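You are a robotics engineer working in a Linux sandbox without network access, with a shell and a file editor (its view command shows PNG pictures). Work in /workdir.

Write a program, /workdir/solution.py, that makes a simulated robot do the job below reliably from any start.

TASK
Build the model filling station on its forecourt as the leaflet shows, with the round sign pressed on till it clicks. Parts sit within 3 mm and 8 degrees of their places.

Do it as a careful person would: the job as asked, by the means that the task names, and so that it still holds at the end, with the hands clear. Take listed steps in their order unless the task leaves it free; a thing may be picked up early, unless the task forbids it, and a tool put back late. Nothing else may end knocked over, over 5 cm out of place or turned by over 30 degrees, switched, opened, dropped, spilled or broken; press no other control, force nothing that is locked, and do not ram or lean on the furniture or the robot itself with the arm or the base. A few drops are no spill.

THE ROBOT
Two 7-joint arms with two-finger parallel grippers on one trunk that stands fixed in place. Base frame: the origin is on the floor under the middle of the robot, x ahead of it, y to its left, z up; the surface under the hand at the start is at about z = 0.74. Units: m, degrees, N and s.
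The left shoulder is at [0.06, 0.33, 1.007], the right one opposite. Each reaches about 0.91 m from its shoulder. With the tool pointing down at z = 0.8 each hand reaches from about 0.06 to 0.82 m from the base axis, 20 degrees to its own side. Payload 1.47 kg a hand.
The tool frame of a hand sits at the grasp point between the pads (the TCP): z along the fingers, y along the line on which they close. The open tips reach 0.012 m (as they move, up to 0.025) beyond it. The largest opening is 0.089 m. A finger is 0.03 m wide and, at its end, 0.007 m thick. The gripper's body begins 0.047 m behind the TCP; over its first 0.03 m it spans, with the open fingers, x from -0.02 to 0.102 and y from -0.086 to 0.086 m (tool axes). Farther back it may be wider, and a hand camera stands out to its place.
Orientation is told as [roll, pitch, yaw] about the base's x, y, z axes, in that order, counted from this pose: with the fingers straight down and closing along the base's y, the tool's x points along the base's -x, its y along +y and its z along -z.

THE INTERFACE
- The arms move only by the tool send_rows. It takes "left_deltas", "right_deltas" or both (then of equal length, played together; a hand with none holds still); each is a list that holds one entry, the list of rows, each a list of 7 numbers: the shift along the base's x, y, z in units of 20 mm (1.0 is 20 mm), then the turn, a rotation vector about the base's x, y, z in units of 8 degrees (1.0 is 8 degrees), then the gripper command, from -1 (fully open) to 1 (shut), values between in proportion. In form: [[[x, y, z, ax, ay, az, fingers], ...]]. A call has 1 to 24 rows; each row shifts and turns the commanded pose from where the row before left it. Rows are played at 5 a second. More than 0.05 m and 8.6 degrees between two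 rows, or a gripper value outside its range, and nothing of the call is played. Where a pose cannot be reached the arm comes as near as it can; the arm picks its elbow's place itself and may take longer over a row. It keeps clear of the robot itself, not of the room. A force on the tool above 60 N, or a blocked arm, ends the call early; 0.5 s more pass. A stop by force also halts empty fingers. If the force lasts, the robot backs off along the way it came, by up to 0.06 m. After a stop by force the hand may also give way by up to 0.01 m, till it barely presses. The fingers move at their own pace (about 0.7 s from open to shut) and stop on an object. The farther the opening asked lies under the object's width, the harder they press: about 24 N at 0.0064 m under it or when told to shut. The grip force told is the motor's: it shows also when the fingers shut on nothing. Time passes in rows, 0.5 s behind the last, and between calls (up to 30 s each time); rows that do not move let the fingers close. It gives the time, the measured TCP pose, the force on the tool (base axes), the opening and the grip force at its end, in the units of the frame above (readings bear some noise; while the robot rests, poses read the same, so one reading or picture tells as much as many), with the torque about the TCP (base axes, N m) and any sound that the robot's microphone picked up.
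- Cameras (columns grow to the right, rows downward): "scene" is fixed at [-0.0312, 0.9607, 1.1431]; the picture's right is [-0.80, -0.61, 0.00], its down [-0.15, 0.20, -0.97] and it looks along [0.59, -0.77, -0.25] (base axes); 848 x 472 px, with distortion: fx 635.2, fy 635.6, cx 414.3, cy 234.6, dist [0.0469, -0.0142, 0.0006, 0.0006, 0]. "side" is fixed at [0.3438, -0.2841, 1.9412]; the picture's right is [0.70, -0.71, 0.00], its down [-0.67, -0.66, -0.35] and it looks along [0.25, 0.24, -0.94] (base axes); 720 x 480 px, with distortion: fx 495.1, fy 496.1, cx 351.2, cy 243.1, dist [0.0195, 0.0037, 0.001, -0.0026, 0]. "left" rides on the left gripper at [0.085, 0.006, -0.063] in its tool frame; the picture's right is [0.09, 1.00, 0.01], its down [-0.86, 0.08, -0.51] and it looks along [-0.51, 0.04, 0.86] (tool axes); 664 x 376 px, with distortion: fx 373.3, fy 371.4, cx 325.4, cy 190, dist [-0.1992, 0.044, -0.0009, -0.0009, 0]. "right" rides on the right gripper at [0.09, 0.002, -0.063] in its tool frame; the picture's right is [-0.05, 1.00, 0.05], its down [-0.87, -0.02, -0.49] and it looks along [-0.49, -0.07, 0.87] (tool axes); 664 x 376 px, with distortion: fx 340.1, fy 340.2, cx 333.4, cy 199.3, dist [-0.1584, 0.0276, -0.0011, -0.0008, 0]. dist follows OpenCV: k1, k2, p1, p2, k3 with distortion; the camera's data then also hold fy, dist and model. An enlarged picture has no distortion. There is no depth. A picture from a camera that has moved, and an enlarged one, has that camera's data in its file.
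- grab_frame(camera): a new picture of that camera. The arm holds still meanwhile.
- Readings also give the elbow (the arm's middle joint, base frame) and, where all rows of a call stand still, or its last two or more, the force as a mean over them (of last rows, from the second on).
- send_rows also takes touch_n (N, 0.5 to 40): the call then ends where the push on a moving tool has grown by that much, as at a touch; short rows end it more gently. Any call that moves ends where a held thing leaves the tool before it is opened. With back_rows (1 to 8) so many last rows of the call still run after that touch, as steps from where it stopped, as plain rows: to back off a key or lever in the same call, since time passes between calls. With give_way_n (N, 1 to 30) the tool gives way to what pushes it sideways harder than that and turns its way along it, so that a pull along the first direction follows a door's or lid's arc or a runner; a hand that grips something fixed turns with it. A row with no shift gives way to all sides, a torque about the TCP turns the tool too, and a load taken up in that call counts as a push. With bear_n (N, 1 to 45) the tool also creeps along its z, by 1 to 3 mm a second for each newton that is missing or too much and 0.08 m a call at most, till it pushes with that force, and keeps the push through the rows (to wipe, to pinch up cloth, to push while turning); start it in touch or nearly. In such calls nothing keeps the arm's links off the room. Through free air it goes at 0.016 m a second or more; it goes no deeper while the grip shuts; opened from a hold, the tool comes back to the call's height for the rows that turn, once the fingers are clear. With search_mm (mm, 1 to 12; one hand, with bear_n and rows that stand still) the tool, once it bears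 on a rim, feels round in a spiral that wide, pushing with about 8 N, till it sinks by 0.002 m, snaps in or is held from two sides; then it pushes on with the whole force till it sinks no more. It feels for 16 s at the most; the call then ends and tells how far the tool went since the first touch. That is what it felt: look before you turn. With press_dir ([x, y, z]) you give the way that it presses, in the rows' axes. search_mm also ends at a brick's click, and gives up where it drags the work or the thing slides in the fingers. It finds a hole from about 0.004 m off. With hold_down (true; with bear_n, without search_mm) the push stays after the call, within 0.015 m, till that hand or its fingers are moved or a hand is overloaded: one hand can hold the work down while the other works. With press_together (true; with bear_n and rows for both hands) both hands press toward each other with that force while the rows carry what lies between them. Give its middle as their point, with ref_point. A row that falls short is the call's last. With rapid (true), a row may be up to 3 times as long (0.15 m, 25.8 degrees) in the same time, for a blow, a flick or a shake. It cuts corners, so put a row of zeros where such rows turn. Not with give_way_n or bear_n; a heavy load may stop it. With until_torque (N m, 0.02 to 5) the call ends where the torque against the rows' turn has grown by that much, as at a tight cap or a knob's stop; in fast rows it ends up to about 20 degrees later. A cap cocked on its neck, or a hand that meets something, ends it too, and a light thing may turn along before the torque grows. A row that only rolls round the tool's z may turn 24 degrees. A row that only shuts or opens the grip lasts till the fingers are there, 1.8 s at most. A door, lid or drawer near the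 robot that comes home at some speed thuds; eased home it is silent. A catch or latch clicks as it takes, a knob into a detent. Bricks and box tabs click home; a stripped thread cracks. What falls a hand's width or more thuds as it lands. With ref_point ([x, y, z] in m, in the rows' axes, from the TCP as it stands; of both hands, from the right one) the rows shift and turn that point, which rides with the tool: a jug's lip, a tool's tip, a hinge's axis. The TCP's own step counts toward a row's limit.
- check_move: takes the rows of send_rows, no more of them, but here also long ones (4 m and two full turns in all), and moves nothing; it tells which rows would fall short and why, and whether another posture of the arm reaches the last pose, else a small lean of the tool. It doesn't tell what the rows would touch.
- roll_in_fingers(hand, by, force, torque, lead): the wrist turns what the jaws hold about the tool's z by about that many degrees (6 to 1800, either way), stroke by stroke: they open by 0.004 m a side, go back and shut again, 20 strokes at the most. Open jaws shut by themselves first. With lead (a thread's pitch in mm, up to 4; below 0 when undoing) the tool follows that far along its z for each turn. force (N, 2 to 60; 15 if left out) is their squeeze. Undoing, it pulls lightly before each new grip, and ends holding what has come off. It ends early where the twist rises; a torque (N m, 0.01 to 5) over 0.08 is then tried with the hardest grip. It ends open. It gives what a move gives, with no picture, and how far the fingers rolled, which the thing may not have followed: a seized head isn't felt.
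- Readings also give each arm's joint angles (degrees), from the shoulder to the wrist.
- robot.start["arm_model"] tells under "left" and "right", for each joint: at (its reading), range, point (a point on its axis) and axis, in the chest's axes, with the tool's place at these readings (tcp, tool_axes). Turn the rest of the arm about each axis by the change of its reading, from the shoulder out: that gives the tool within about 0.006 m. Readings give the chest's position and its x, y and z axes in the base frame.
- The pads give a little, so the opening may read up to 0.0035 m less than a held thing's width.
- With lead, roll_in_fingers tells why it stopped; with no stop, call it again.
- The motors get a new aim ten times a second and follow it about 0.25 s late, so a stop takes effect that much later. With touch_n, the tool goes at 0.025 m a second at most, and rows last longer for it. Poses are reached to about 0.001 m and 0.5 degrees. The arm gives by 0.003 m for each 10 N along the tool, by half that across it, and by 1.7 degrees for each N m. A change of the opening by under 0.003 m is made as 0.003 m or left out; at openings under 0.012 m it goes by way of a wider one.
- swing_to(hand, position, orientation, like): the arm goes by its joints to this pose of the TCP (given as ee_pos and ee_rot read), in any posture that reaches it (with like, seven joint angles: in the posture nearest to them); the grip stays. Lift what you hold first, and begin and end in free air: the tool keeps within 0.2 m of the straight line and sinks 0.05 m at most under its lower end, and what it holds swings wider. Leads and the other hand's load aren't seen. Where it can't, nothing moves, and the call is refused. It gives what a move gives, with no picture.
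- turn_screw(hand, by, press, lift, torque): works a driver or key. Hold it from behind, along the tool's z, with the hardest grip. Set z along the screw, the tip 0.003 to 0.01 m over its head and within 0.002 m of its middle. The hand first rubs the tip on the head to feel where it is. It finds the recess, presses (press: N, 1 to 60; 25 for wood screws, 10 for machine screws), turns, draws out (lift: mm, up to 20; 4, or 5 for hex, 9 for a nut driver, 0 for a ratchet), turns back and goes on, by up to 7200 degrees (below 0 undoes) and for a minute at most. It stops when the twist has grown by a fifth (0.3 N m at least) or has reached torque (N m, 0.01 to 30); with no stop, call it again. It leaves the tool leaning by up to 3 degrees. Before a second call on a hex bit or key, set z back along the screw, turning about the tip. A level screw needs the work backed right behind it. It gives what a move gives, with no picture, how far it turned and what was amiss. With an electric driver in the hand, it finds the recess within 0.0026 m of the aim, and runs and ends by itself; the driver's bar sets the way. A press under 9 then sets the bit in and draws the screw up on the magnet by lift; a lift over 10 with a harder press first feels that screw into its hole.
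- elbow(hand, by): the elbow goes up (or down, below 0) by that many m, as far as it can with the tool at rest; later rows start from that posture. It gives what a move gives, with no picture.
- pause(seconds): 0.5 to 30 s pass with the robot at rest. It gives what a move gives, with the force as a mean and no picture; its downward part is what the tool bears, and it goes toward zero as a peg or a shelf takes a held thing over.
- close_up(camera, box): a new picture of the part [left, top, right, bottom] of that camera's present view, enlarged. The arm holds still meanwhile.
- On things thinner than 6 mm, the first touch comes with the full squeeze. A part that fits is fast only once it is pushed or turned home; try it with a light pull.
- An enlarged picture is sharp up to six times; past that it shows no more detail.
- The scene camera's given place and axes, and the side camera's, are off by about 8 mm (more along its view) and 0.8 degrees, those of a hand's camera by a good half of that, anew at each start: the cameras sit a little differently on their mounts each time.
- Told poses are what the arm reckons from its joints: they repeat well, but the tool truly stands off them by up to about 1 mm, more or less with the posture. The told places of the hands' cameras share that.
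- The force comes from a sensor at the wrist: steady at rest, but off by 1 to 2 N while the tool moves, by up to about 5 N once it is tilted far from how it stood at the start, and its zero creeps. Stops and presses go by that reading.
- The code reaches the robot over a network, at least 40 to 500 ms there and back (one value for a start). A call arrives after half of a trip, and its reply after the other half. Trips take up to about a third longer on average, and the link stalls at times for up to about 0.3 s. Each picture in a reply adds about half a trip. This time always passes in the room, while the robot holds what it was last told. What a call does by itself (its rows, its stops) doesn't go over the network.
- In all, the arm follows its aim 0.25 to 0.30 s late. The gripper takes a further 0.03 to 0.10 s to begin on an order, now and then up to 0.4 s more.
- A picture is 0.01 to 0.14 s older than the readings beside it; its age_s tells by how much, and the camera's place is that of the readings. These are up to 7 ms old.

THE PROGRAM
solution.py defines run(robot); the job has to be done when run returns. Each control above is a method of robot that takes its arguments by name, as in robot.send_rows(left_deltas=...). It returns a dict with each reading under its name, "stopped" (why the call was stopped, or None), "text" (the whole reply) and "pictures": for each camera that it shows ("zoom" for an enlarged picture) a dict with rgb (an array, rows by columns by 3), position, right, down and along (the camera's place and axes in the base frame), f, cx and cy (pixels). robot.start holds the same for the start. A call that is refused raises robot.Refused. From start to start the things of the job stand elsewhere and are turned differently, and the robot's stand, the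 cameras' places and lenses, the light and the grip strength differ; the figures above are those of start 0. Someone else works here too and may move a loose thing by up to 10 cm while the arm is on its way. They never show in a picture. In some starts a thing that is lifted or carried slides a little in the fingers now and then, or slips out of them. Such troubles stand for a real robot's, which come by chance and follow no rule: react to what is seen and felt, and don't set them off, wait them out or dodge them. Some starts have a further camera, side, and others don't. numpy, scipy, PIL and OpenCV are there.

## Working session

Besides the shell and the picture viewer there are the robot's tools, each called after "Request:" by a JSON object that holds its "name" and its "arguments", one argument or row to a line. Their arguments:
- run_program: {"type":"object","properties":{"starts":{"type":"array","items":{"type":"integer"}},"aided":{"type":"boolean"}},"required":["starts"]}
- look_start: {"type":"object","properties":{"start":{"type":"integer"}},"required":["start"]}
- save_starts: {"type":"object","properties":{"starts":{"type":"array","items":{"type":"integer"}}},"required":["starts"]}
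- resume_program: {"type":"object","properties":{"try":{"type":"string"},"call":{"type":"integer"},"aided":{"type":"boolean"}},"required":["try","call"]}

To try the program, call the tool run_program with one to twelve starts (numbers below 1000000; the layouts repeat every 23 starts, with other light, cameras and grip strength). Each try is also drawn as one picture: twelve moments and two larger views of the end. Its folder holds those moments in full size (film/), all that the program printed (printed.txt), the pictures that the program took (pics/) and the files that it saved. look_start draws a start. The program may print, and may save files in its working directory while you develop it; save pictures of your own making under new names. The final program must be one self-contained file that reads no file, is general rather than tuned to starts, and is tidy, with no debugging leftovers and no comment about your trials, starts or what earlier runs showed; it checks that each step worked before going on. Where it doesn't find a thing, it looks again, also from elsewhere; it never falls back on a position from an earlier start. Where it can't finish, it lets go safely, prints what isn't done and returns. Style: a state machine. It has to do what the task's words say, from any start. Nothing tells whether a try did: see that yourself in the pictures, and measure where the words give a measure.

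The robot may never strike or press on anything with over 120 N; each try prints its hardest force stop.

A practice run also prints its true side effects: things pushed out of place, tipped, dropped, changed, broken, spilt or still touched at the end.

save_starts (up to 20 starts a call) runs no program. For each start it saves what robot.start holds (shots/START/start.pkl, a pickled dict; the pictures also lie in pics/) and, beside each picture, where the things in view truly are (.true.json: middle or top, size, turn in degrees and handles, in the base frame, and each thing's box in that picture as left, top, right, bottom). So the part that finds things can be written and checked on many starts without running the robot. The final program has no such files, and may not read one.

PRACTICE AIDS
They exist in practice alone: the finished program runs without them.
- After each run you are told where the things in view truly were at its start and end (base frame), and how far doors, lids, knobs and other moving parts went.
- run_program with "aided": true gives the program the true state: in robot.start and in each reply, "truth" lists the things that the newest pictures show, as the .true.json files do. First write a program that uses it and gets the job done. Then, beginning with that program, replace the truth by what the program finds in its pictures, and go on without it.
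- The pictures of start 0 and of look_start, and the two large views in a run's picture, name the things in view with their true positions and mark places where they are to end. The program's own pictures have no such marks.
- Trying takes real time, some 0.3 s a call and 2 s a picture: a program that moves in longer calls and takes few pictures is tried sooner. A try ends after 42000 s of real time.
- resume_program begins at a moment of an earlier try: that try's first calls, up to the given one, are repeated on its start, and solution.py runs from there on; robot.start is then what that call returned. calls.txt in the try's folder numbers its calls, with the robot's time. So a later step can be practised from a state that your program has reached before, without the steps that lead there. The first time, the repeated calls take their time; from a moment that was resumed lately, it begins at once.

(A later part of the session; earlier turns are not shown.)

```bash
cd /workdir && cat src/g_job.py
```

```text
# ---------------------------------------------------------------------------- the job

MOST_SETBACKS = 30
MOST_TRIES = 14  # at one step of the leaflet
DOWNWARD = [0, 0, -1]
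# How far from its known place the working hand's camera, and the other one, may show the station.
DRIFTS = (1.2, 1.2, 0.4, 0.01, 0.01, 0.3), (2, 2, 1.5, 0.15, 0.15, 0.6)


class Builder:
    """The state machine: each state does one step of the job and returns the next state."""

    def __init__(self, robot):
        self.robot = robot
        self.arms = [Arm(robot, "left"), Arm(robot, "right")]
        self.scene = self.planner = self.plan = None
        self.mishap = None  # about where the last setback happened, if it was with a part
        self.doubted = np.full(3, np.inf)  # where a part last seemed to have been moved from
        self.station_doubted = False  # whether it has been sought anew while this part is held
        self.overview, self.close_views = [], []  # kept till the first survey is done
        self.setbacks, self.misses, self.presses, self.tries = 0, 0, 0, dict.fromkeys(STEPS, 0)

    def run(self):
        state = self.unfold
        while state:
            try:
                state = state()
            except Exception as trouble:
                print(f"{state.__name__}: {trouble}")
                self.setbacks += 1
                fallbacks = {self.give_up: self.finish, self.finish: None}
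                state = fallbacks.get(state, self.recover if self.setbacks <= MOST_SETBACKS else self.give_up)
        undone = [step.shape.name for step in STEPS if not self.scene or step not in self.scene.built]
        undone += ["click of the sign"] * (not self.clicked)
        print("Not done: " + ", ".join(undone) if undone else "The filling station is built.")

    @property
    def clicked(self):
        return any(arm.heard_click for arm in self.arms)

    # ---- moving and looking

    def other(self, arm):
        return self.arms[arm is self.arms[0]]

    @property
    def seeing(self):
        return [arm for arm in self.arms if not arm.dazzled]

    def nearest(self, point):
        return min(self.seeing, key=lambda arm: norm(arm.shoulder - point))

    def surroundings(self, arm):
        if self.scene is None:
            return np.concatenate([[box((200, 2000), 2000, (0, TABLE_HEIGHT + 275))], self.other(arm).boxes])
        return np.concatenate([self.scene.obstacles(), self.scene.clutter, self.scene.floor, self.other(arm).boxes])

    def travel(self, arm, goal):
        arm.drive(arm.route(goal, arm.riding, self.surroundings(arm), peril=self.scene.peril if len(arm.load) else None))

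    def park(self, arm):
        if max(apart(arm.tool, arm.home)) > 10:
            self.travel(arm, arm.home)

    def look(self, arm, points, count, distances, earlier=(), spread=45, twist=0.0, enlarged=False):
        """Up to so many views of the points from different sides."""
        other, views = self.other(arm), []
        withdrawn = pose(rotate(other.tool, origin(HOVER))) @ other.boxes
        obstacles = np.concatenate([self.surroundings(arm), grown(other.boxes, 30), grown(withdrawn, 15)])
        blockers = np.concatenate([self.scene.obstacles(), other.boxes])
        blockers = blockers[[not inside(points.mean(0)[None], piece[None])[0] for piece in blockers]]
        for _ in range(0 if arm.dazzled else count):
            cameras = [*earlier, *(view.camera for view in views)]
            route = viewpoint_route(arm, points, distances, obstacles, self.scene.crowded, blockers, cameras, spread, twist)
            if route is not None:
                arm.drive(route)
                views += arm.views(points, enlarged)
        return views

    def look_alone(self, arm, points, count, distances, **options):
        self.park(self.other(arm))
        views = self.look(arm, points, count, distances, **options)
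        if len(views) < 2:
            raise Trouble("there is no place to look from")
        return views

    def look_over_station(self, arm=None):
        """Views of the station, by which it is placed anew and rid of the parts that are not in their places."""
        scene = self.scene
        points = carry(scene.station.place, lattice([-110, 0, 120], [-70, 0, 70], [110]))
        views = self.look_alone(arm or self.nearest(points.mean(0)), points - 70 * Z, 4, (300, 350, 400), spread=60)
        scene.relocate(views)
        scene.audit(views)
        return views

    # ---- getting to know the scene

    def unfold(self):
        for arm in self.arms:
            arm.move(pose(Z * max(0, origin(arm.home)[2] - origin(arm.tool)[2])) @ arm.tool)
        for arm in self.arms:
            arm.unfold()
        return self.orient

    def look_down(self, arm, at, roll, across=0):
        """Adds a view from this point high over the arm's side of the table, turned so far toward the other side."""
        side = np.sign(arm.shoulder[1])
        shift, tilt = min(self.setbacks, 1) * RANDOM.uniform([(-70, -30, 0), (-6, -10, 0)], [(0, 30, 0), (6, 6, 0)])
        camera = pose(at * np.array([1, side, 1]) + shift, tilt - 8 * Y - across * side * X) @ spin(Z, roll) @ spin(X, 180)
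        self.park(self.other(arm))
        self.travel(arm, camera @ inv(arm.mount))
        self.overview += arm.views(carry(camera, (at[2] - TABLE_HEIGHT) * Z))

    def orient(self):
        """Finds the forecourt, its board and the leaflet from high above."""
        self.overview = []
        for arm in self.seeing:
            self.look_down(arm, (530, 220, 1280), 90 * np.sign(arm.shoulder[1]) - 90)
            self.look_down(arm, (600, 130, 1260), -90)
        brightest = max(self.overview, key=lambda view: view.glare)
        brightest.arm.dazzled = brightest.glare > 0.25 and len(self.seeing) == 2
        if len(self.seeing) == 1:
            self.overview = [view for view in self.overview if not view.arm.dazzled]
            self.look_down(*self.seeing, (480, -40, 1260), -90, 25)
        self.scene = Scene(self.overview)
        return self.calibrate

    def agree(self, views):
        """Corrects both cameras by these views, and both arms so that they put the forecourt in one place."""
        station = self.scene.station
        views = [view for view in views if sightings(station.shape, station.place, [view], NO_BOXES)]
        places = [calibrated(arm, station, [view for view in views if view.arm is arm]) for arm in self.seeing]
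        station.place = levelled(stepped(places[0], step_between(places[0], places[-1]) / 2))
        for arm, place in zip(self.seeing, places):
            shift = (origin(station.place) - origin(place)).clip(-1.2, 1.2)
            arm.offset, arm.tool = arm.offset + shift, pose(shift) @ arm.tool

    def calibrate(self):
        """Works out from views of the forecourt how each hand's camera truly sits, and its white."""
        top = carry(self.scene.station.place, lattice([-140, 0, 140], [-85, 85], [6]))
        self.close_views = [view for arm in self.seeing[::-1]
                            for view in self.look_alone(arm, top, 5, (260, 320, 380), spread=55, twist=80)]
        self.agree(self.close_views)
        self.scene.set_around(self.overview + self.close_views)
        self.planner = Planner(self.arms, self.scene)
        return self.survey

    def survey(self):
        """Looks over the whole board and the table in front of it, or around the place of a mishap."""
        scene, views = self.scene, []
        spots = [(-265, 100), (-265, -120), (265, 100), (265, -120)]
        if self.setbacks:
            views = self.look_over_station()
            spots = spots + RANDOM.uniform(-60, 60, (4, 2))
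        if self.mishap is not None:
            spots = carry(inv(scene.station.place), self.mishap)[:, :2]
        patches = [carry(scene.station.place, lattice([x - 60, x, x + 60], [y - 60, y, y + 60], [20])) for x, y in spots]
        for points in sorted(patches, key=lambda points: self.nearest(points.mean(0)).side):
            views += self.look_alone(self.nearest(points.mean(0)), points, 3, (260, 320, 380))
        if self.overview:
            self.agree(self.close_views + views)
            scene.set_around(self.overview + views)
        lost = scene.missing()
        scene.review(views)
        for alike in KINDS:
            scene.recheck(alike, views)
        if self.setbacks and lost + scene.missing():
            scene.review(views, lost + scene.missing())
        if self.mishap is not None and scene.missing():
            self.mishap = None
            return self.survey
        if self.overview:
            scene.map_clutter(views, self.overview + self.close_views)
            self.overview, self.close_views = [], []
        return self.choose

    # ---- one step of the leaflet

    def choose(self):
        """Has a close look at the next part and its neighbours, and plans how to take it."""
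        scene, step, self.plan = self.scene, self.scene.due, None
        if any(done.clicks for done in scene.built) and not self.clicked and self.presses < 2:
            return self.press
        if step is None:
            return self.inspect
        self.tries[step] += 1
        if self.tries[step] > MOST_TRIES:
            return self.give_up
        for looked in (False, True):
            things = scene.candidates(step)
            if not things:
                raise Trouble(f"the {step.shape.name} is not to be seen")
            if not looked:
                shape = things[0].shape
                points = carry(things[0].place, shape.spots[:30, 0] + shape.spots[:30, 1])
                scene.review(self.look_alone(self.nearest(things[0].middle), points, 3, (210, 260, 320, 400)), [shape])
        scene.attempts += [replace(thing) for thing in things]
        self.plan = self.planner.plan(step, things)
        return self.approach if self.plan else self.drag

    def drag(self):
        """Draws a part that cannot be gripped where it lies into the open, with the shut fingertips."""
        thing = self.scene.candidates(self.scene.due)[0]
        arm, tool, shift = self.planner.dragging(thing)
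        self.park(self.other(arm))
        arm.grip(0)
        self.travel(arm, LIFT @ tool)
        arm.move(pose(-4 * Z) @ tool, 1.5, touch_n=2.5)
        if abs(origin(arm.tool)[2] - origin(tool)[2]) > 3.5:
            raise Trouble(f"the {thing.shape.name} is not under the fingers")
        arm.follow([*5 * [arm.tool], *line(arm.tool, pose(shift) @ arm.tool, 4)], bear_n=3, give_way_n=5, press_dir=DOWNWARD)
        thing.place = pose((origin(arm.tool) - origin(tool)) * [1, 1, 0]) @ thing.place
        arm.move(LIFT @ arm.tool, 4, touch_n=6)
        return self.choose

    def approach(self):
        """Brings the open hand over the part, and makes sure that it is still there."""
        arm, thing = self.plan.arm, self.plan.thing
        self.park(self.other(arm))
        arm.grip(opened(self.plan.width))
        self.travel(arm, self.plan.take @ HOVER)
        views, others = arm.views(thing.middle[None]), self.scene.obstacles(thing)
        if sightings(thing.shape, thing.place, views, others):
            score, place = locate(thing.shape, thing.place, views, (2, 2, 0.3, 0.2, 0.2, 2), others)
            distance, angle = apart(place, thing.place)
            if score > 0.45 * thing.score and distance < 4 and angle < 7:
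                thing.place = place
            elif norm(thing.middle - self.doubted) > 3:
                self.doubted = thing.middle
                return self.choose
        return self.take

    def take(self):
        plan, arm, thing = self.plan, self.plan.arm, self.plan.thing
        arm.move(plan.take @ HOVER)
        if not arm.move(plan.take, 4, touch_n=4) and apart(arm.tool, plan.take)[0] > 2.5:
            raise Trouble(f"the hand met something on its way to the {thing.shape.name}")
        arm.settle(plan.take, 0.7)
        arm.grip(0)
        if not -4 < arm.width - plan.width < 8:
            raise Trouble(f"the {thing.shape.name} is not between the fingers")
        self.scene.loose.remove(thing)
        self.scene.attempts.clear()
        self.hold(plan.held)
        self.misses, self.station_doubted = 0, False
        if plan.step.clicks and norm(self.offset()) < 15:
            return self.straighten
        if plan.step.clicks:
            self.presses, self.arms[0].heard_click, self.arms[1].heard_click = 0, False, False
        if not arm.move(LIFT @ arm.tool, 4):
            raise Trouble(arm.stopped)
        return self.bring

    def straighten(self):
        """Moves the sign sideways till the pole under it stands upright."""
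        self.steer(0, self.offset()[2], touch_n=4)
        return self.let_go

    def hold(self, grasp):
        """Notes how the part sits in the fingers, if it is still there."""
        plan = self.plan
        plan.arm.load = NO_BOXES
        if plan.arm.width < 3.5:
            raise Trouble(f"the {plan.thing.shape.name} has slipped out")
        plan.grasp, plan.width = grasp, plan.arm.width
        plan.arm.load = inv(grasp) @ plan.thing.shape.solids

    @property
    def carried(self):
        """The pose of the held part."""
        return self.plan.arm.tool @ inv(self.plan.grasp)

    def offset(self):
        """Where the leading corner of the held part is, counted from where it belongs."""
        step = self.plan.step
        return carry(inv(self.scene.goal(step)) @ self.carried, step.corner)[0] - step.corner

    def tool_at(self, outward, height, lean=1.0):
        """Where the tool is with the held part on its way into its seat."""
        step = self.plan.step
        return self.scene.goal(step) @ step.entering(outward, height, lean) @ self.plan.grasp

    def bring(self):
        self.park(self.other(self.plan.arm))
        self.travel(self.plan.arm, self.tool_at(10, self.plan.step.depth + WAITING))
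        return self.aim

    def look_at_load(self, seat):
        """One or two views of the held part and of the station under it, from its own hand and from the free one."""
        step, helper, views = self.plan.step, self.other(self.plan.arm), self.plan.arm.views(seat[None])
        points = carry(self.carried, step.shape.spots[:40, 0] + step.shape.spots[:40, 1])
        if step in STEPS:
            around = (origin(step.goal) + lattice([-90, 0, 90], [-70, 0, 70], [0])).clip((-150, -95, 6), (150, 95, 6))
            points = np.concatenate([points, carry(self.scene.station.place, around)])
        cameras = [view.camera for view in views]
        views += self.look(helper, points, 2 - len(views), (280, 350, 430, 520, 620), cameras, 70, enlarged=True)
        if not views:
            raise Trouble("there is no place to look from")
        return views

    @property
    def foreground(self):
        """What may hide the station."""
        return np.concatenate([self.plan.arm.boxes, boxes_of(self.scene.loose)])

    def register(self, views):
        """Makes the views agree on the station, as the first of them places it; tells whether they show it."""
        station = self.scene.station
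        found = [locate(station.shape, station.place, [view], DRIFTS[view.arm is not self.plan.arm], self.foreground)
                 for view in views]
        if found[0][0] > RECOGNISED:
            station.place = levelled(found[0][1])
        for view, (score, seen) in zip(views[1:], found[1:]):
            if score > RECOGNISED:
                view.told = station.place @ inv(seen) @ view.told
        return max(score for score, _ in found) > SURE

    def find_in_hand(self, views):
        """Where the views show the held part, even if it has slid or turned in the fingers or is back to front."""
        plan, arm, shape = self.plan, self.plan.arm, self.plan.thing.shape
        others = np.concatenate([self.scene.obstacles(), arm.tool @ arm.hand(arm.width + 2)])
        pads, play = arm.tool @ pose((fingertip(arm.width) - 8) * Z), shape.play + abs(plan.lean) / 2
        across = 2 if arm.dazzled else 0.5  # another hand's camera shows the pads less exactly where they are told to be

        def fit(slide, turn, guess=self.carried):
            slack = (slide, across, slide, play, 1.5 * slide, play)
            score, place = locate(shape, varied(guess, np.r_[0, 0, 0, turn * Y], pads), views, slack, others, pads)
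            turned = step_between(guess, place)[3:] @ pads[:3, 1]
            return score * (1 - 0.02 * slide) * max(1 - (turned / 13) ** 2, 0.65), place

        found = [fit(1.5, 0), fit(7, 0)]
        if len(shape.twins) == 1:
            found.append(fit(7, 0, self.carried @ spin(Z, 180)))
        if max(score for score, _ in found) < SURE:
            found += [fit(7, turn) for turn in range(-75, 76, 15)]
        score, place = max(found, key=lambda pair: pair[0])
        if score < GLIMPSED:
            raise Trouble(f"the {shape.name} is not to be seen in the hand")
        return shape, place, (1, 0.6 * across, 1, play, 1, play), others, pads

    def aim(self):
        """Measures how the part sits in the fingers and where its seat is."""
        plan, arm, scene = self.plan, self.plan.arm, self.scene
        self.hold(plan.grasp)
        seat = origin(scene.goal(plan.step))
        views = self.look_at_load(seat)
        if plan.step not in STEPS:
            place, = reconcile([self.find_in_hand(views)], views)
        elif self.register(views) or self.station_doubted:
            below = scene.station.shape, scene.station.place, DRIFTS[0], self.foreground, pose(seat)
            station, place = reconcile([below, self.find_in_hand(views)], views)
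            scene.station.place = levelled(station)
        else:
            return self.find_station
        self.hold(inv(place) @ arm.tool)
        distance, angle = apart(place, self.tool_at(10, plan.step.depth + WAITING) @ inv(plan.grasp))
        if distance < 7 and angle < 4:
            return self.lean_in if any(plan.step.lead) else self.lower
        if not self.planner.puts(plan, arm.tool):
            self.plan = self.planner.aside(plan)
        return self.bring

    def find_station(self):
        """Has the free hand look whether the station has been moved."""
        self.station_doubted = True
        self.look_over_station(self.other(self.plan.arm))
        return self.bring

    def steer(self, outward, height, **options):
        """Brings the held part to this point of its way in, as exactly as the joints allow."""
        arm, tool = self.plan.arm, self.tool_at(outward, height)
        if arm.move(tool, 1.5, 1.5, **options):
            arm.settle(tool, 0.45, carry(inv(self.plan.grasp), self.plan.step.corner))

    def sink(self, height, force, stride=1.0):
        """Lowers the held part to this height over its place, or till it bears with this force."""
        arm = self.plan.arm
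        if self.offset()[2] > height:
            arm.move(pose((height - self.offset()[2]) * Z) @ arm.tool, stride, touch_n=force)
        self.hold(self.plan.grasp)

    def lean_in(self):
        """Dips one corner into the socket, slides it home and stands the part up."""
        arm, step = self.plan.arm, self.plan.step
        arm.move(self.tool_at(6, step.depth + 2.5), 4, 2)
        self.steer(-1.4 - 0.5 * self.misses, step.depth + 2.5, touch_n=2.5)
        self.sink(step.depth - 3, 2, 0.7)
        for beyond, sunk in ((0.8, 4.5), (1.6, 3.5), (2.4, 3)):
            slide = rotate(self.scene.goal(step), (beyond * step.side - self.offset()) * [1, 1, 0])
            arm.follow(pose(np.outer(np.minimum(np.arange(1, 14) / 10, 1), slide)) @ arm.tool,
                       bear_n=3, give_way_n=2, press_dir=DOWNWARD)
            if self.offset()[2] < step.depth - sunk:
                across = rotate(self.scene.goal(step), self.offset().clip(-1, 1) * np.abs(step.side))
                arm.move(pose(across) @ self.tool_at(0, self.offset()[2] + 0.5, lean=0), swing=1.5)
                return self.seat
        return self.missed

    def lower(self):
        self.steer(0, self.plan.step.depth + 3, touch_n=4)
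        return self.seat

    def seat(self):
        """Presses the part down, giving way to the sides, till it is at the bottom of its seat."""
        arm, step = self.plan.arm, self.plan.step
        self.sink(-3 if step.depth else -12, 3.5)
        if self.offset()[2] > 1.3 and step.depth:
            arm.follow(np.tile(arm.tool, (8, 1, 1)), bear_n=7, give_way_n=1.5, press_dir=DOWNWARD)
        if self.offset()[2] > step.proud and step.depth:
            return self.missed
        return self.let_go

    def missed(self):
        """Draws the part out again."""
        arm, step = self.plan.arm, self.plan.step
        arm.move(pose(Z * (step.depth + WAITING - self.offset()[2])) @ arm.tool, 3)
        arm.move(self.tool_at(10, step.depth + WAITING), 4, 2)
        return self.retry

    def retry(self):
        """Aims anew, or sets the held part aside to take it with another grasp."""
        self.misses += 1
        if self.misses >= 6:
            return self.set_down
        if self.misses >= 3:
            self.plan = self.planner.aside(self.plan)
        return self.aim if norm(self.offset()) < 100 else self.bring

    def set_down(self):
        """Lowers the held part by feel and leaves it there."""
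        arm = self.plan.arm
        arm.move(pose(-300 * Z) @ arm.tool, 3, touch_n=3.5)
        arm.grip(opened(arm.width))
        arm.load = NO_BOXES
        return self.recover

    def let_go(self):
        arm, thing = self.plan.arm, self.plan.thing
        arm.grip(opened(self.plan.width))
        arm.load = NO_BOXES
        arm.move(arm.tool @ HOVER, 5)
        if self.plan.step in STEPS:
            return self.check
        thing.place = self.scene.goal(self.plan.step)
        self.scene.loose.insert(0, thing)
        return self.choose

    def check(self):
        """Makes sure that the part stands in its place."""
        arm, step, scene, helper = self.plan.arm, self.plan.step, self.scene, self.other(self.plan.arm)
        views = arm.views(origin(scene.goal(step))[None])
        if max(apart(helper.tool, helper.home)) > 10:
            views += helper.views(corners(grown(scene.goal(step) @ step.shape.solids, 45)), enlarged=bool(views))
        placed = views and self.register(views) and scene.examine(step, views, arm.boxes)[0]
        scene.set_built(scene.built + [step])
        return self.choose if placed else self.inspect

    def press(self):
        """Presses on the top of the sign with shut fingers, ever harder, till it clicks."""
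        step = next(step for step in STEPS if step.clicks)
        top = carry(self.scene.goal(step), step.shape.corners[:, 2].max() * Z)[0]
        arm, tool = self.planner.pressing(top)
        self.park(self.other(arm))
        arm.grip(0)
        self.travel(arm, tool)
        arm.settle(tool, 0.6)
        arm.move(pose(-18 * Z) @ arm.tool, 1.5, touch_n=3)
        if origin(tool)[2] - origin(arm.tool)[2] > 16:
            raise Trouble("the sign is not on its pole")

        def bear(force):
            back = (origin(tool) - origin(arm.tool)) * [1, 1, 0]  # the arm bends aside under the load
            arm.follow(pose(np.linspace(0, back, 9)[1:]) @ arm.tool, bear_n=force, press_dir=DOWNWARD)

        self.presses += 1
        for force in (6, 10, 14, 18, 23, 28, 34, 40, 45):
            bear(force)
            if self.clicked:
                break
        for force in np.linspace(force, 1, force // 8 + 2)[1:]:
            bear(float(force))
        arm.move(pose(25 * Z) @ arm.tool, 4)
        if not self.clicked:
            raise Trouble("the sign does not click")
        return self.choose

    def inspect(self):
        """Looks whether the parts that were built in are still in their places."""
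        self.look_over_station()
        return self.finish if len(self.scene.built) == len(STEPS) else self.choose

    def finish(self):
        for arm in self.arms:
            self.withdraw(arm)

    # ---- when something goes wrong

    def withdraw(self, arm):
        """Opens the fingers and goes home, backing out first if the hand is hemmed in."""
        if arm.command == 1:
            arm.grip(opened(arm.width))
        for back in (arm.tool @ HOVER, pose(60 * Z) @ arm.tool @ HOVER):
            if not arm.route(arm.home, arm.riding, self.surroundings(arm)):
                arm.move(back, 5, touch_n=8)
        self.park(arm)

    def recover(self):
        """Gets the hands clear and looks at everything anew; a part that is still held is measured again."""
        if self.planner is None:
            self.scene = None
            return self.orient
        if self.plan and len(self.plan.arm.load):
            self.plan.arm.grip(0)
            if self.plan.arm.width > 3.5:
                return self.retry
            self.plan.arm.load = NO_BOXES
        self.mishap = self.plan and (self.plan.thing.middle + origin(self.plan.arm.tool)) / 2
        self.plan = None
        for arm in sorted(self.arms, key=lambda arm: -origin(arm.tool)[2]):
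            self.withdraw(arm)
        return self.survey

    def give_up(self):
        """Sets down what is still held."""
        if self.plan and len(self.plan.arm.load):
            with contextlib.suppress(Trouble, self.robot.Refused):
                self.plan = self.planner.aside(self.plan)
                self.bring()
            self.set_down()
        return self.finish


def run(robot):
    Builder(robot).run()
```

```bash
cd /workdir && cat src/e_scene.py
```

```text
# ---------------------------------------------------------------------------- the scene

TABLE_HEIGHT = 740.0  # roughly; the pictures tell it exactly
GLIMPSED = 0.16  # likeness from which a thing counts as seen where it is expected
RECOGNISED = 0.27  # from which it counts as seen anywhere
SURE = 0.42  # and from which no better match is sought
LEVEL = (2.5, 2.5, 1.5, 2, 2, 5)  # slack of a part that was found resting on one of its sides
ASKEW = (3, 3, 3, 6, 6, 6)  # and of one that leans on something

# Shapes that may be taken for each other, in the order of seeking: large and colourful ones first.
KINDS = [list(alike) for _, alike in itertools.groupby(
    sorted(dict.fromkeys(step.shape for step in STEPS), key=lambda shape: (shape.plain, -shape.radius)),
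    lambda shape: shape.radius)]


@dataclass(eq=False)
class Thing:
    shape: Shape
    place: np.ndarray
    score: float = 1.0  # how well it fitted the pictures

    @property
    def boxes(self):
        return self.place @ self.shape.solids

    @property
    def middle(self):
        return carry(self.place, self.shape.middle)[0]

    def mix_ups(self, shape):
        """Places of this shape that may have been taken for it: turned about its own axis or the upright, or overturned."""
        turns = np.outer([0, 90, 180, 270], np.eye(6)[5])
        places = [*varied(self.place, turns[:4 // len(shape.twins)], self.place)]
        if abs(self.place[2, 2]) < 0.7:
            return places + [*varied(self.place, turns[1:], pose(self.middle))]
        overturned = self.place @ pose(shape.middle, 180 * X) @ pose(-shape.middle)
        return places + [overturned] * any(up[2] < 0 for up in shape.ups)


def boxes_of(things):
    return np.concatenate([NO_BOXES] + [thing.boxes for thing in things])


def sighted(shape, guess, views, others):
    """The part that rests near the guess; a strip that goes on beyond its ends does not count as one."""
    score, place = locate(shape, guess, views, LEVEL if np.abs(guess[2, :3]).max() > 0.998 else ASKEW, others)
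    extent = np.ptp(shape.corners, axis=0)
    beyond = place @ pose(np.outer([1, -1], extent * (extent == extent.max())))
    if shape.plain:
        score *= 0.35 + prominence(shape, place, views, others)
    return Thing(shape, place, score - np.clip(likeness(shape, beyond, views) - 0.1, 0, None).max())


def tipped(thing, pivot, views, others):
    """The part as it fits when it leans a little to each side, about this point of it."""
    tips = np.c_[np.zeros((4, 3)), 9 * np.array([X, Y, -X, -Y])]
    return [sighted(thing.shape, place, views, others) for place in varied(thing.place, tips, thing.place @ pose(pivot))]


def find(shape, views, guesses, slack, least=RECOGNISED):
    """The level thing of this shape near one of the first few guesses."""
    found = [locate(shape, place, views, slack, NO_BOXES) for place in guesses[:6]]
    score, place = max(found, key=lambda pair: pair[0], default=(0, None))
    if score < least:
        raise Trouble(f"the {shape.name} is not to be seen")
    return Thing(shape, levelled(place), score)


def calibrated(arm, station, views):
    """Corrects the arm's camera by these views of the forecourt, and tells where they put it."""
    shape, place = station.shape, station.place
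    seen = [max((locate(shape, place, [view], (spread, spread, spread, 0.7, 0.7, 1.5), NO_BOXES)
                 for spread in (5, 9, 14)), key=lambda pair: pair[0])[1] for view in views]
    for tolerance in (2, 0.4, 0.2):
        matches = [match_edges(shape, where, view, 0.8, NO_BOXES) for where, view in zip(seen, views)]
        cameras = np.array([view.camera for view in views])

        def errors(steps):
            return misfits(stepped(place, steps[:6]), cameras @ pose(steps[6:9], steps[9:]), matches)

        steps = least_errors(errors, np.zeros(12), (20, 20, 20, 0.01, 0.01, 5, 10, 10, 10, 2, 2, 2), tolerance)
        place, arm.correction = stepped(place, steps[:6]), arm.correction @ pose(steps[6:9], steps[9:])
        seen = [place] * len(views)
    if np.median([likeness(shape, place[None], [view], NO_BOXES) for view in views]) < 0.5:
        arm.correction = BASE
        raise Trouble(f"the views of the {arm.side} camera do not agree")
    plaster = carry(place, lattice(np.arange(50, 140, 5), np.arange(-40, 20, 5), [0]))
    pixels = [np.int32(view.pixels(carry(inv(view.camera), plaster))).clip(0, view.size - 1) for view in views]
    arm.gains = balancing(np.concatenate([view.rgb[at[:, 1], at[:, 0]] for view, at in zip(views, pixels)]))
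    return place


class Scene:
    """What stands where: the station as far as it is built, the loose parts and everything else."""

    def __init__(self, overview):
        shape = forecourt()
        spots, bed = lattice(np.arange(200, 1150, 8), np.arange(-750, 750, 8), [0]), box(2000, 2000, TABLE_HEIGHT + 8)[None]
        self.station = find(shape, overview, search(shape, overview, spots, bed, [Z], NO_BOXES, 8), (10, 10, 12, 1, 1, 3))
        self.built, self.loose = [], []
        self.first_views, self.first_things = [], []  # of the board before anything was touched
        self.attempts = []  # the things gone for since the last one was taken
        self.set_around(overview)

    def set_around(self, overview):
        """Places the board under the forecourt, and the leaflet somewhere behind the board."""
        self.table = self.station.place @ pose((0, 30, -24))  # under the middle of the board
        self.board = self.table @ box(350, 160, (0, 8))[None]
        behind = pose(lattice(np.arange(-500, 500, 12), np.arange(130, 260, 12), [0]))
        places = (self.table @ behind[:, None] @ spin(Z, [-10, 0, 10])).reshape(-1, 4, 4)
        shape = leaflet()
        guesses = places[likeliest(shape, places, overview, 150, 5)]
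        self.leaflet = find(shape, overview, guesses, (8, 8, 0.001, 0.001, 0.001, 1), GLIMPSED)
        self.clutter = self.crowded

    @property
    def floor(self):
        return np.concatenate([self.board, [self.table @ box(800, 500, (-40, 0))]])

    @property
    def crowded(self):
        """The layer over the table in which there may be things that were not seen."""
        return self.table @ box(900, 700, (0, 130))[None]

    def obstacles(self, *without):
        things = [thing for thing in (self.station, self.leaflet, *self.loose) if thing not in without]
        return boxes_of(things)

    def area(self, pitch):
        """Points on the table wherever a part can be."""
        return carry(self.table, lattice(np.arange(-540, 540, pitch), np.arange(-380, 260, pitch), [0]))

    def peril(self, points):
        """How bad it is to lose a part at these points: by the fall, and by the distance from open ground."""
        points = carry(inv(self.table), points)
        return points[:, 2] + 2 * norm(points[:, :2] - points[:, :2].clip((-380, -200), (300, 110)), axis=1)

    @property
    def due(self):
        return next((step for step in STEPS if step not in self.built), None)

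    def goal(self, step):
        return self.station.place @ step.goal

    def set_built(self, steps):
        self.built, self.station.shape = steps, forecourt()
        for step in steps:
            self.station.shape.join(step.shape, step.goal, marked=all(step.lead))
        self.station.shape.finished().sample /= 1 + 0.3 * len(steps)

    def relocate(self, views):
        """Places the station anew, wherever on the board it has got to."""
        station, bare = self.station, forecourt()
        score, place = locate(station.shape, station.place, views, (6, 6, 0.3, 0.01, 0.01, 3), NO_BOXES)
        if score < SURE:
            guesses = [place, *search(bare, views, self.area(6), self.floor, [Z], NO_BOXES, 6)]
            place = find(station.shape, views, guesses, (8, 8, 0.3, 0.01, 0.01, 3)).place
        station.place = levelled(place)

    def built_boxes(self, without):
        return boxes_of(Thing(step.shape, self.goal(step)) for step in self.built if step is not without)

    def examine(self, step, views, others):
        """Whether the views allow that the part of this step is in its place, and the part as they show it there."""
        others = np.concatenate([others, self.station.boxes[:2], self.built_boxes(step), boxes_of(self.loose)])
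        ideal = Thing(step.shape, self.goal(step))
        seated, adrift = (Thing(step.shape, *locate(step.shape, ideal.place, views, slack, others)[::-1])
                          for slack in ((0.7, 0.7, 0.7, 0.7, 0.7, 1), (3, 3, 4, 3, 3, 4)))
        seen = adrift if adrift.score > seated.score + 0.1 else seated
        off = rotate(inv(ideal.place), seen.middle - ideal.middle)
        if any(step.lead) and not all(step.lead):
            off[0] /= 3  # along its groove, the next walls push it into place
        astray = (norm(off) > 2.7 or apart(seen.place, ideal.place)[1] > 6) and seen.score > RECOGNISED
        absent = seen.score < GLIMPSED and sightings(step.shape, ideal.place, views, others)
        return not (astray or absent), seen

    def audit(self, views):
        """Strikes off the uppermost built parts that are not in their places, and counts in lost ones that are."""
        for step in STEPS[::-1]:
            middle = Thing(step.shape, self.goal(step)).middle
            covered = hidden(middle + 500 * Z, middle[None], self.built_boxes(step))[0]
            if step in self.built and not covered:
                placed, seen = self.examine(step, views, NO_BOXES)
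                if not placed:
                    self.set_built([other for other in self.built if other is not step])
                    if seen.score > RECOGNISED:
                        self.loose.append(seen)
            elif step not in self.built and step.shape in self.missing():
                placed, seen = self.examine(step, views, NO_BOXES)
                if placed and seen.score > RECOGNISED:
                    self.set_built(self.built + [step])

    def missing(self):
        """The shapes of the parts that are neither built in nor known to lie somewhere."""
        needed = Counter(step.shape for step in STEPS if step not in self.built)
        return list(needed - Counter(thing.shape for thing in self.loose))

    def candidates(self, step):
        """The loose part that lies in the way of this step, or else those that suit it."""
        room = self.goal(step) @ step.shape.solids
        hindrances = [thing for thing in self.loose if clearance(thing.boxes[None], room)[0] < 6]
        things = [thing for thing in self.loose if thing.shape is step.shape]
        return hindrances[:1] or [thing for thing in things if self.credit(thing) > SURE] or things

    def credit(self, thing):
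        """Its likeness, less if overturned, for vain attempts at its place, and as far as the room looks like it there."""
        def there(things):
            return [other.shape for other in things if norm(other.middle - thing.middle) < 12]

        known = thing.shape in there(self.first_things)
        doubt = 0 if known else likeness(thing.shape, thing.place[None], self.first_views)[0]
        if thing.shape.plain and thing.place[2, 2] < 0.9 and np.abs(thing.place[:3, 2] @ self.table[:3, :2]).min() < 0.1:
            doubt = max(doubt, 0.65 * thing.score)  # a bar that lies along the edges of the board may just be one of them
        return thing.score - 0.15 * (thing.place[2, 2] < -0.7) - 0.1 * len(there(self.attempts)) - doubt

    def settle_on(self, alike, rivals):
        """Takes for the parts of these shapes the rivals that explain the most, and drops what then has no room."""
        rivals = rivals + [thing for thing in self.loose if thing.shape not in alike]
        credits = {thing: self.credit(thing) for thing in rivals if thing.score > RECOGNISED}
        clashes = {thing: {other for other in credits if clearance(thing.boxes[None], other.boxes)[0] < -3} for thing in credits}
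        ranked = sorted(credits, key=credits.get, reverse=True)

        def choice(first):
            self.loose = []
            for thing in (first, *ranked):
                if thing.shape in self.missing() and clashes[thing].isdisjoint(self.loose):
                    self.loose.append(thing)
            return self.loose

        def explained(things):
            return sum(max(credits[thing] - 0.25, 0.01) * thing.shape.radius ** 2 for thing in things)

        self.loose = sorted(max(map(choice, ranked), key=explained, default=[]), key=ranked.index)

    def recheck(self, alike, views, wanted=()):
        """Places the known parts of these shapes anew, if the views show them well or they are wanted."""
        rivals = []
        for thing in (thing for thing in self.loose if thing.shape in alike):
            others = self.obstacles(thing)
            if sightings(thing.shape, thing.place, views, others) < 2:
                rivals.append(thing)
                continue
            seen = [sighted(shape, place, views, others) for shape in alike for place in thing.mix_ups(shape)]
            if max(one.score for one in seen) < min(0.8 * thing.score, SURE):
                seen += tipped(thing, 0 * Z, views, others)
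            faint = GLIMPSED < max(one.score for one in seen) < min(thing.score, SURE)
            rivals += [thing] if faint and thing.shape not in wanted else seen
        self.settle_on(alike, rivals)

    def grounds(self, how, radius, doubtful):
        """Where a part of this size may be in this way: spots for separate searches, and what bears it there."""
        spots, plinth = self.area(3), self.station.boxes[:2]
        zones = 1 * inside(spots + Z, self.board) + inside(spots + 12 * Z, plinth)
        if how == "standing":
            return [spots[zones < 2]], self.floor
        fixed, things = np.concatenate([self.floor, self.table @ holders(), plinth]), self.obstacles(self.leaflet, *doubtful)[2:]
        if how == "leaning":
            return [spots[inside(spots + (30 + radius) * Z, grown(self.obstacles(*doubtful), radius))]], fixed
        groups = [zones == zone for zone in range(3)] if how == "fallen" else [grounded(spots, grown(things, 10))[:, 2] > 0]
        return [spots[group] for group in groups], np.concatenate([fixed, things])

    def seek(self, alike, views, how="standing"):
        """Searches for the missing or doubtful parts of these shapes, standing as usual, fallen, piled or leaning."""
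        rivals = [thing for thing in self.loose if thing.shape in alike]
        doubtful = [thing for thing in self.loose if self.credit(thing) < SURE
                    and (sightings(thing.shape, thing.place, views, NO_BOXES) or how != "standing" and thing in rivals)]
        shapes = [shape for shape in alike if shape in self.missing() + [thing.shape for thing in doubtful]]
        if not shapes:
            return
        others = self.obstacles(*(thing for thing in doubtful if thing.shape.radius <= alike[0].radius))
        unexplained = [view.without(others[2:]) for view in views] if how in ("fallen", "leaning") else views
        groups, bed = self.grounds(how, alike[0].radius, doubtful)
        for shape, spots in itertools.product(shapes, groups):
            ups = {"standing": shape.ups[:shape.usual], "leaning": shape.slants}.get(how, shape.ups)
            places = search(shape, unexplained, spots, bed, ups, others)
            guesses = [Thing(shape, *guess) for guess in zip(places, likeness(shape, places, unexplained))]
            seen = [sighted(shape, guess.place, views, others) for guess in sorted(guesses, key=self.credit)[-5:]]
            for best in sorted(seen, key=self.credit)[-1:]:
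                if how != "standing" and GLIMPSED < best.score < SURE:
                    seen += tipped(best, shape.middle, views, others)
            rivals += seen
        self.settle_on(alike, rivals)

    def review(self, views, wanted=()):
        """Checks the known parts and seeks the others; the wanted ones also in unusual places and postures."""
        for alike in KINDS:
            self.recheck(alike, views, wanted)
            self.seek(alike, views)
        for how, alike in itertools.product(("fallen", "piled", "leaning"), KINDS):
            if set(alike) & set(wanted):
                known = set(self.loose)
                self.seek(alike, views, how)
                if set(self.loose) - known:
                    self.recheck(alike, views, wanted)

    def map_clutter(self, views, overview):
        """Finds what lies heaped on the table around the board."""
        self.first_views, self.first_things = views, [replace(thing) for thing in self.loose]
        known = grown(self.obstacles(), 4)
        cells = np.concatenate([self.area(30), carry(self.table, lattice(np.arange(-540, 150, 30), [280, 310, 340, 370], [0]))])
        cells = cells[~inside(cells + Z, grown(np.concatenate([self.board, known]), 20))]
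        heights, standing = np.zeros(len(cells)), np.ones(len(cells), bool)
        for height in (10, 40, 70, 100):
            standing &= colour_share([*views, *overview], cells + height * Z, [CHANNEL["table"], CHANNEL["grey"]])[0] < 0.3
            heights[standing] = height + 25
        heaps = [pose(cell) @ box(20, 20, (0, height)) for cell, height in zip(cells, heights) if height]
        self.clutter = np.concatenate([self.table @ holders(), np.reshape(heaps, (-1, 4, 4))])
```

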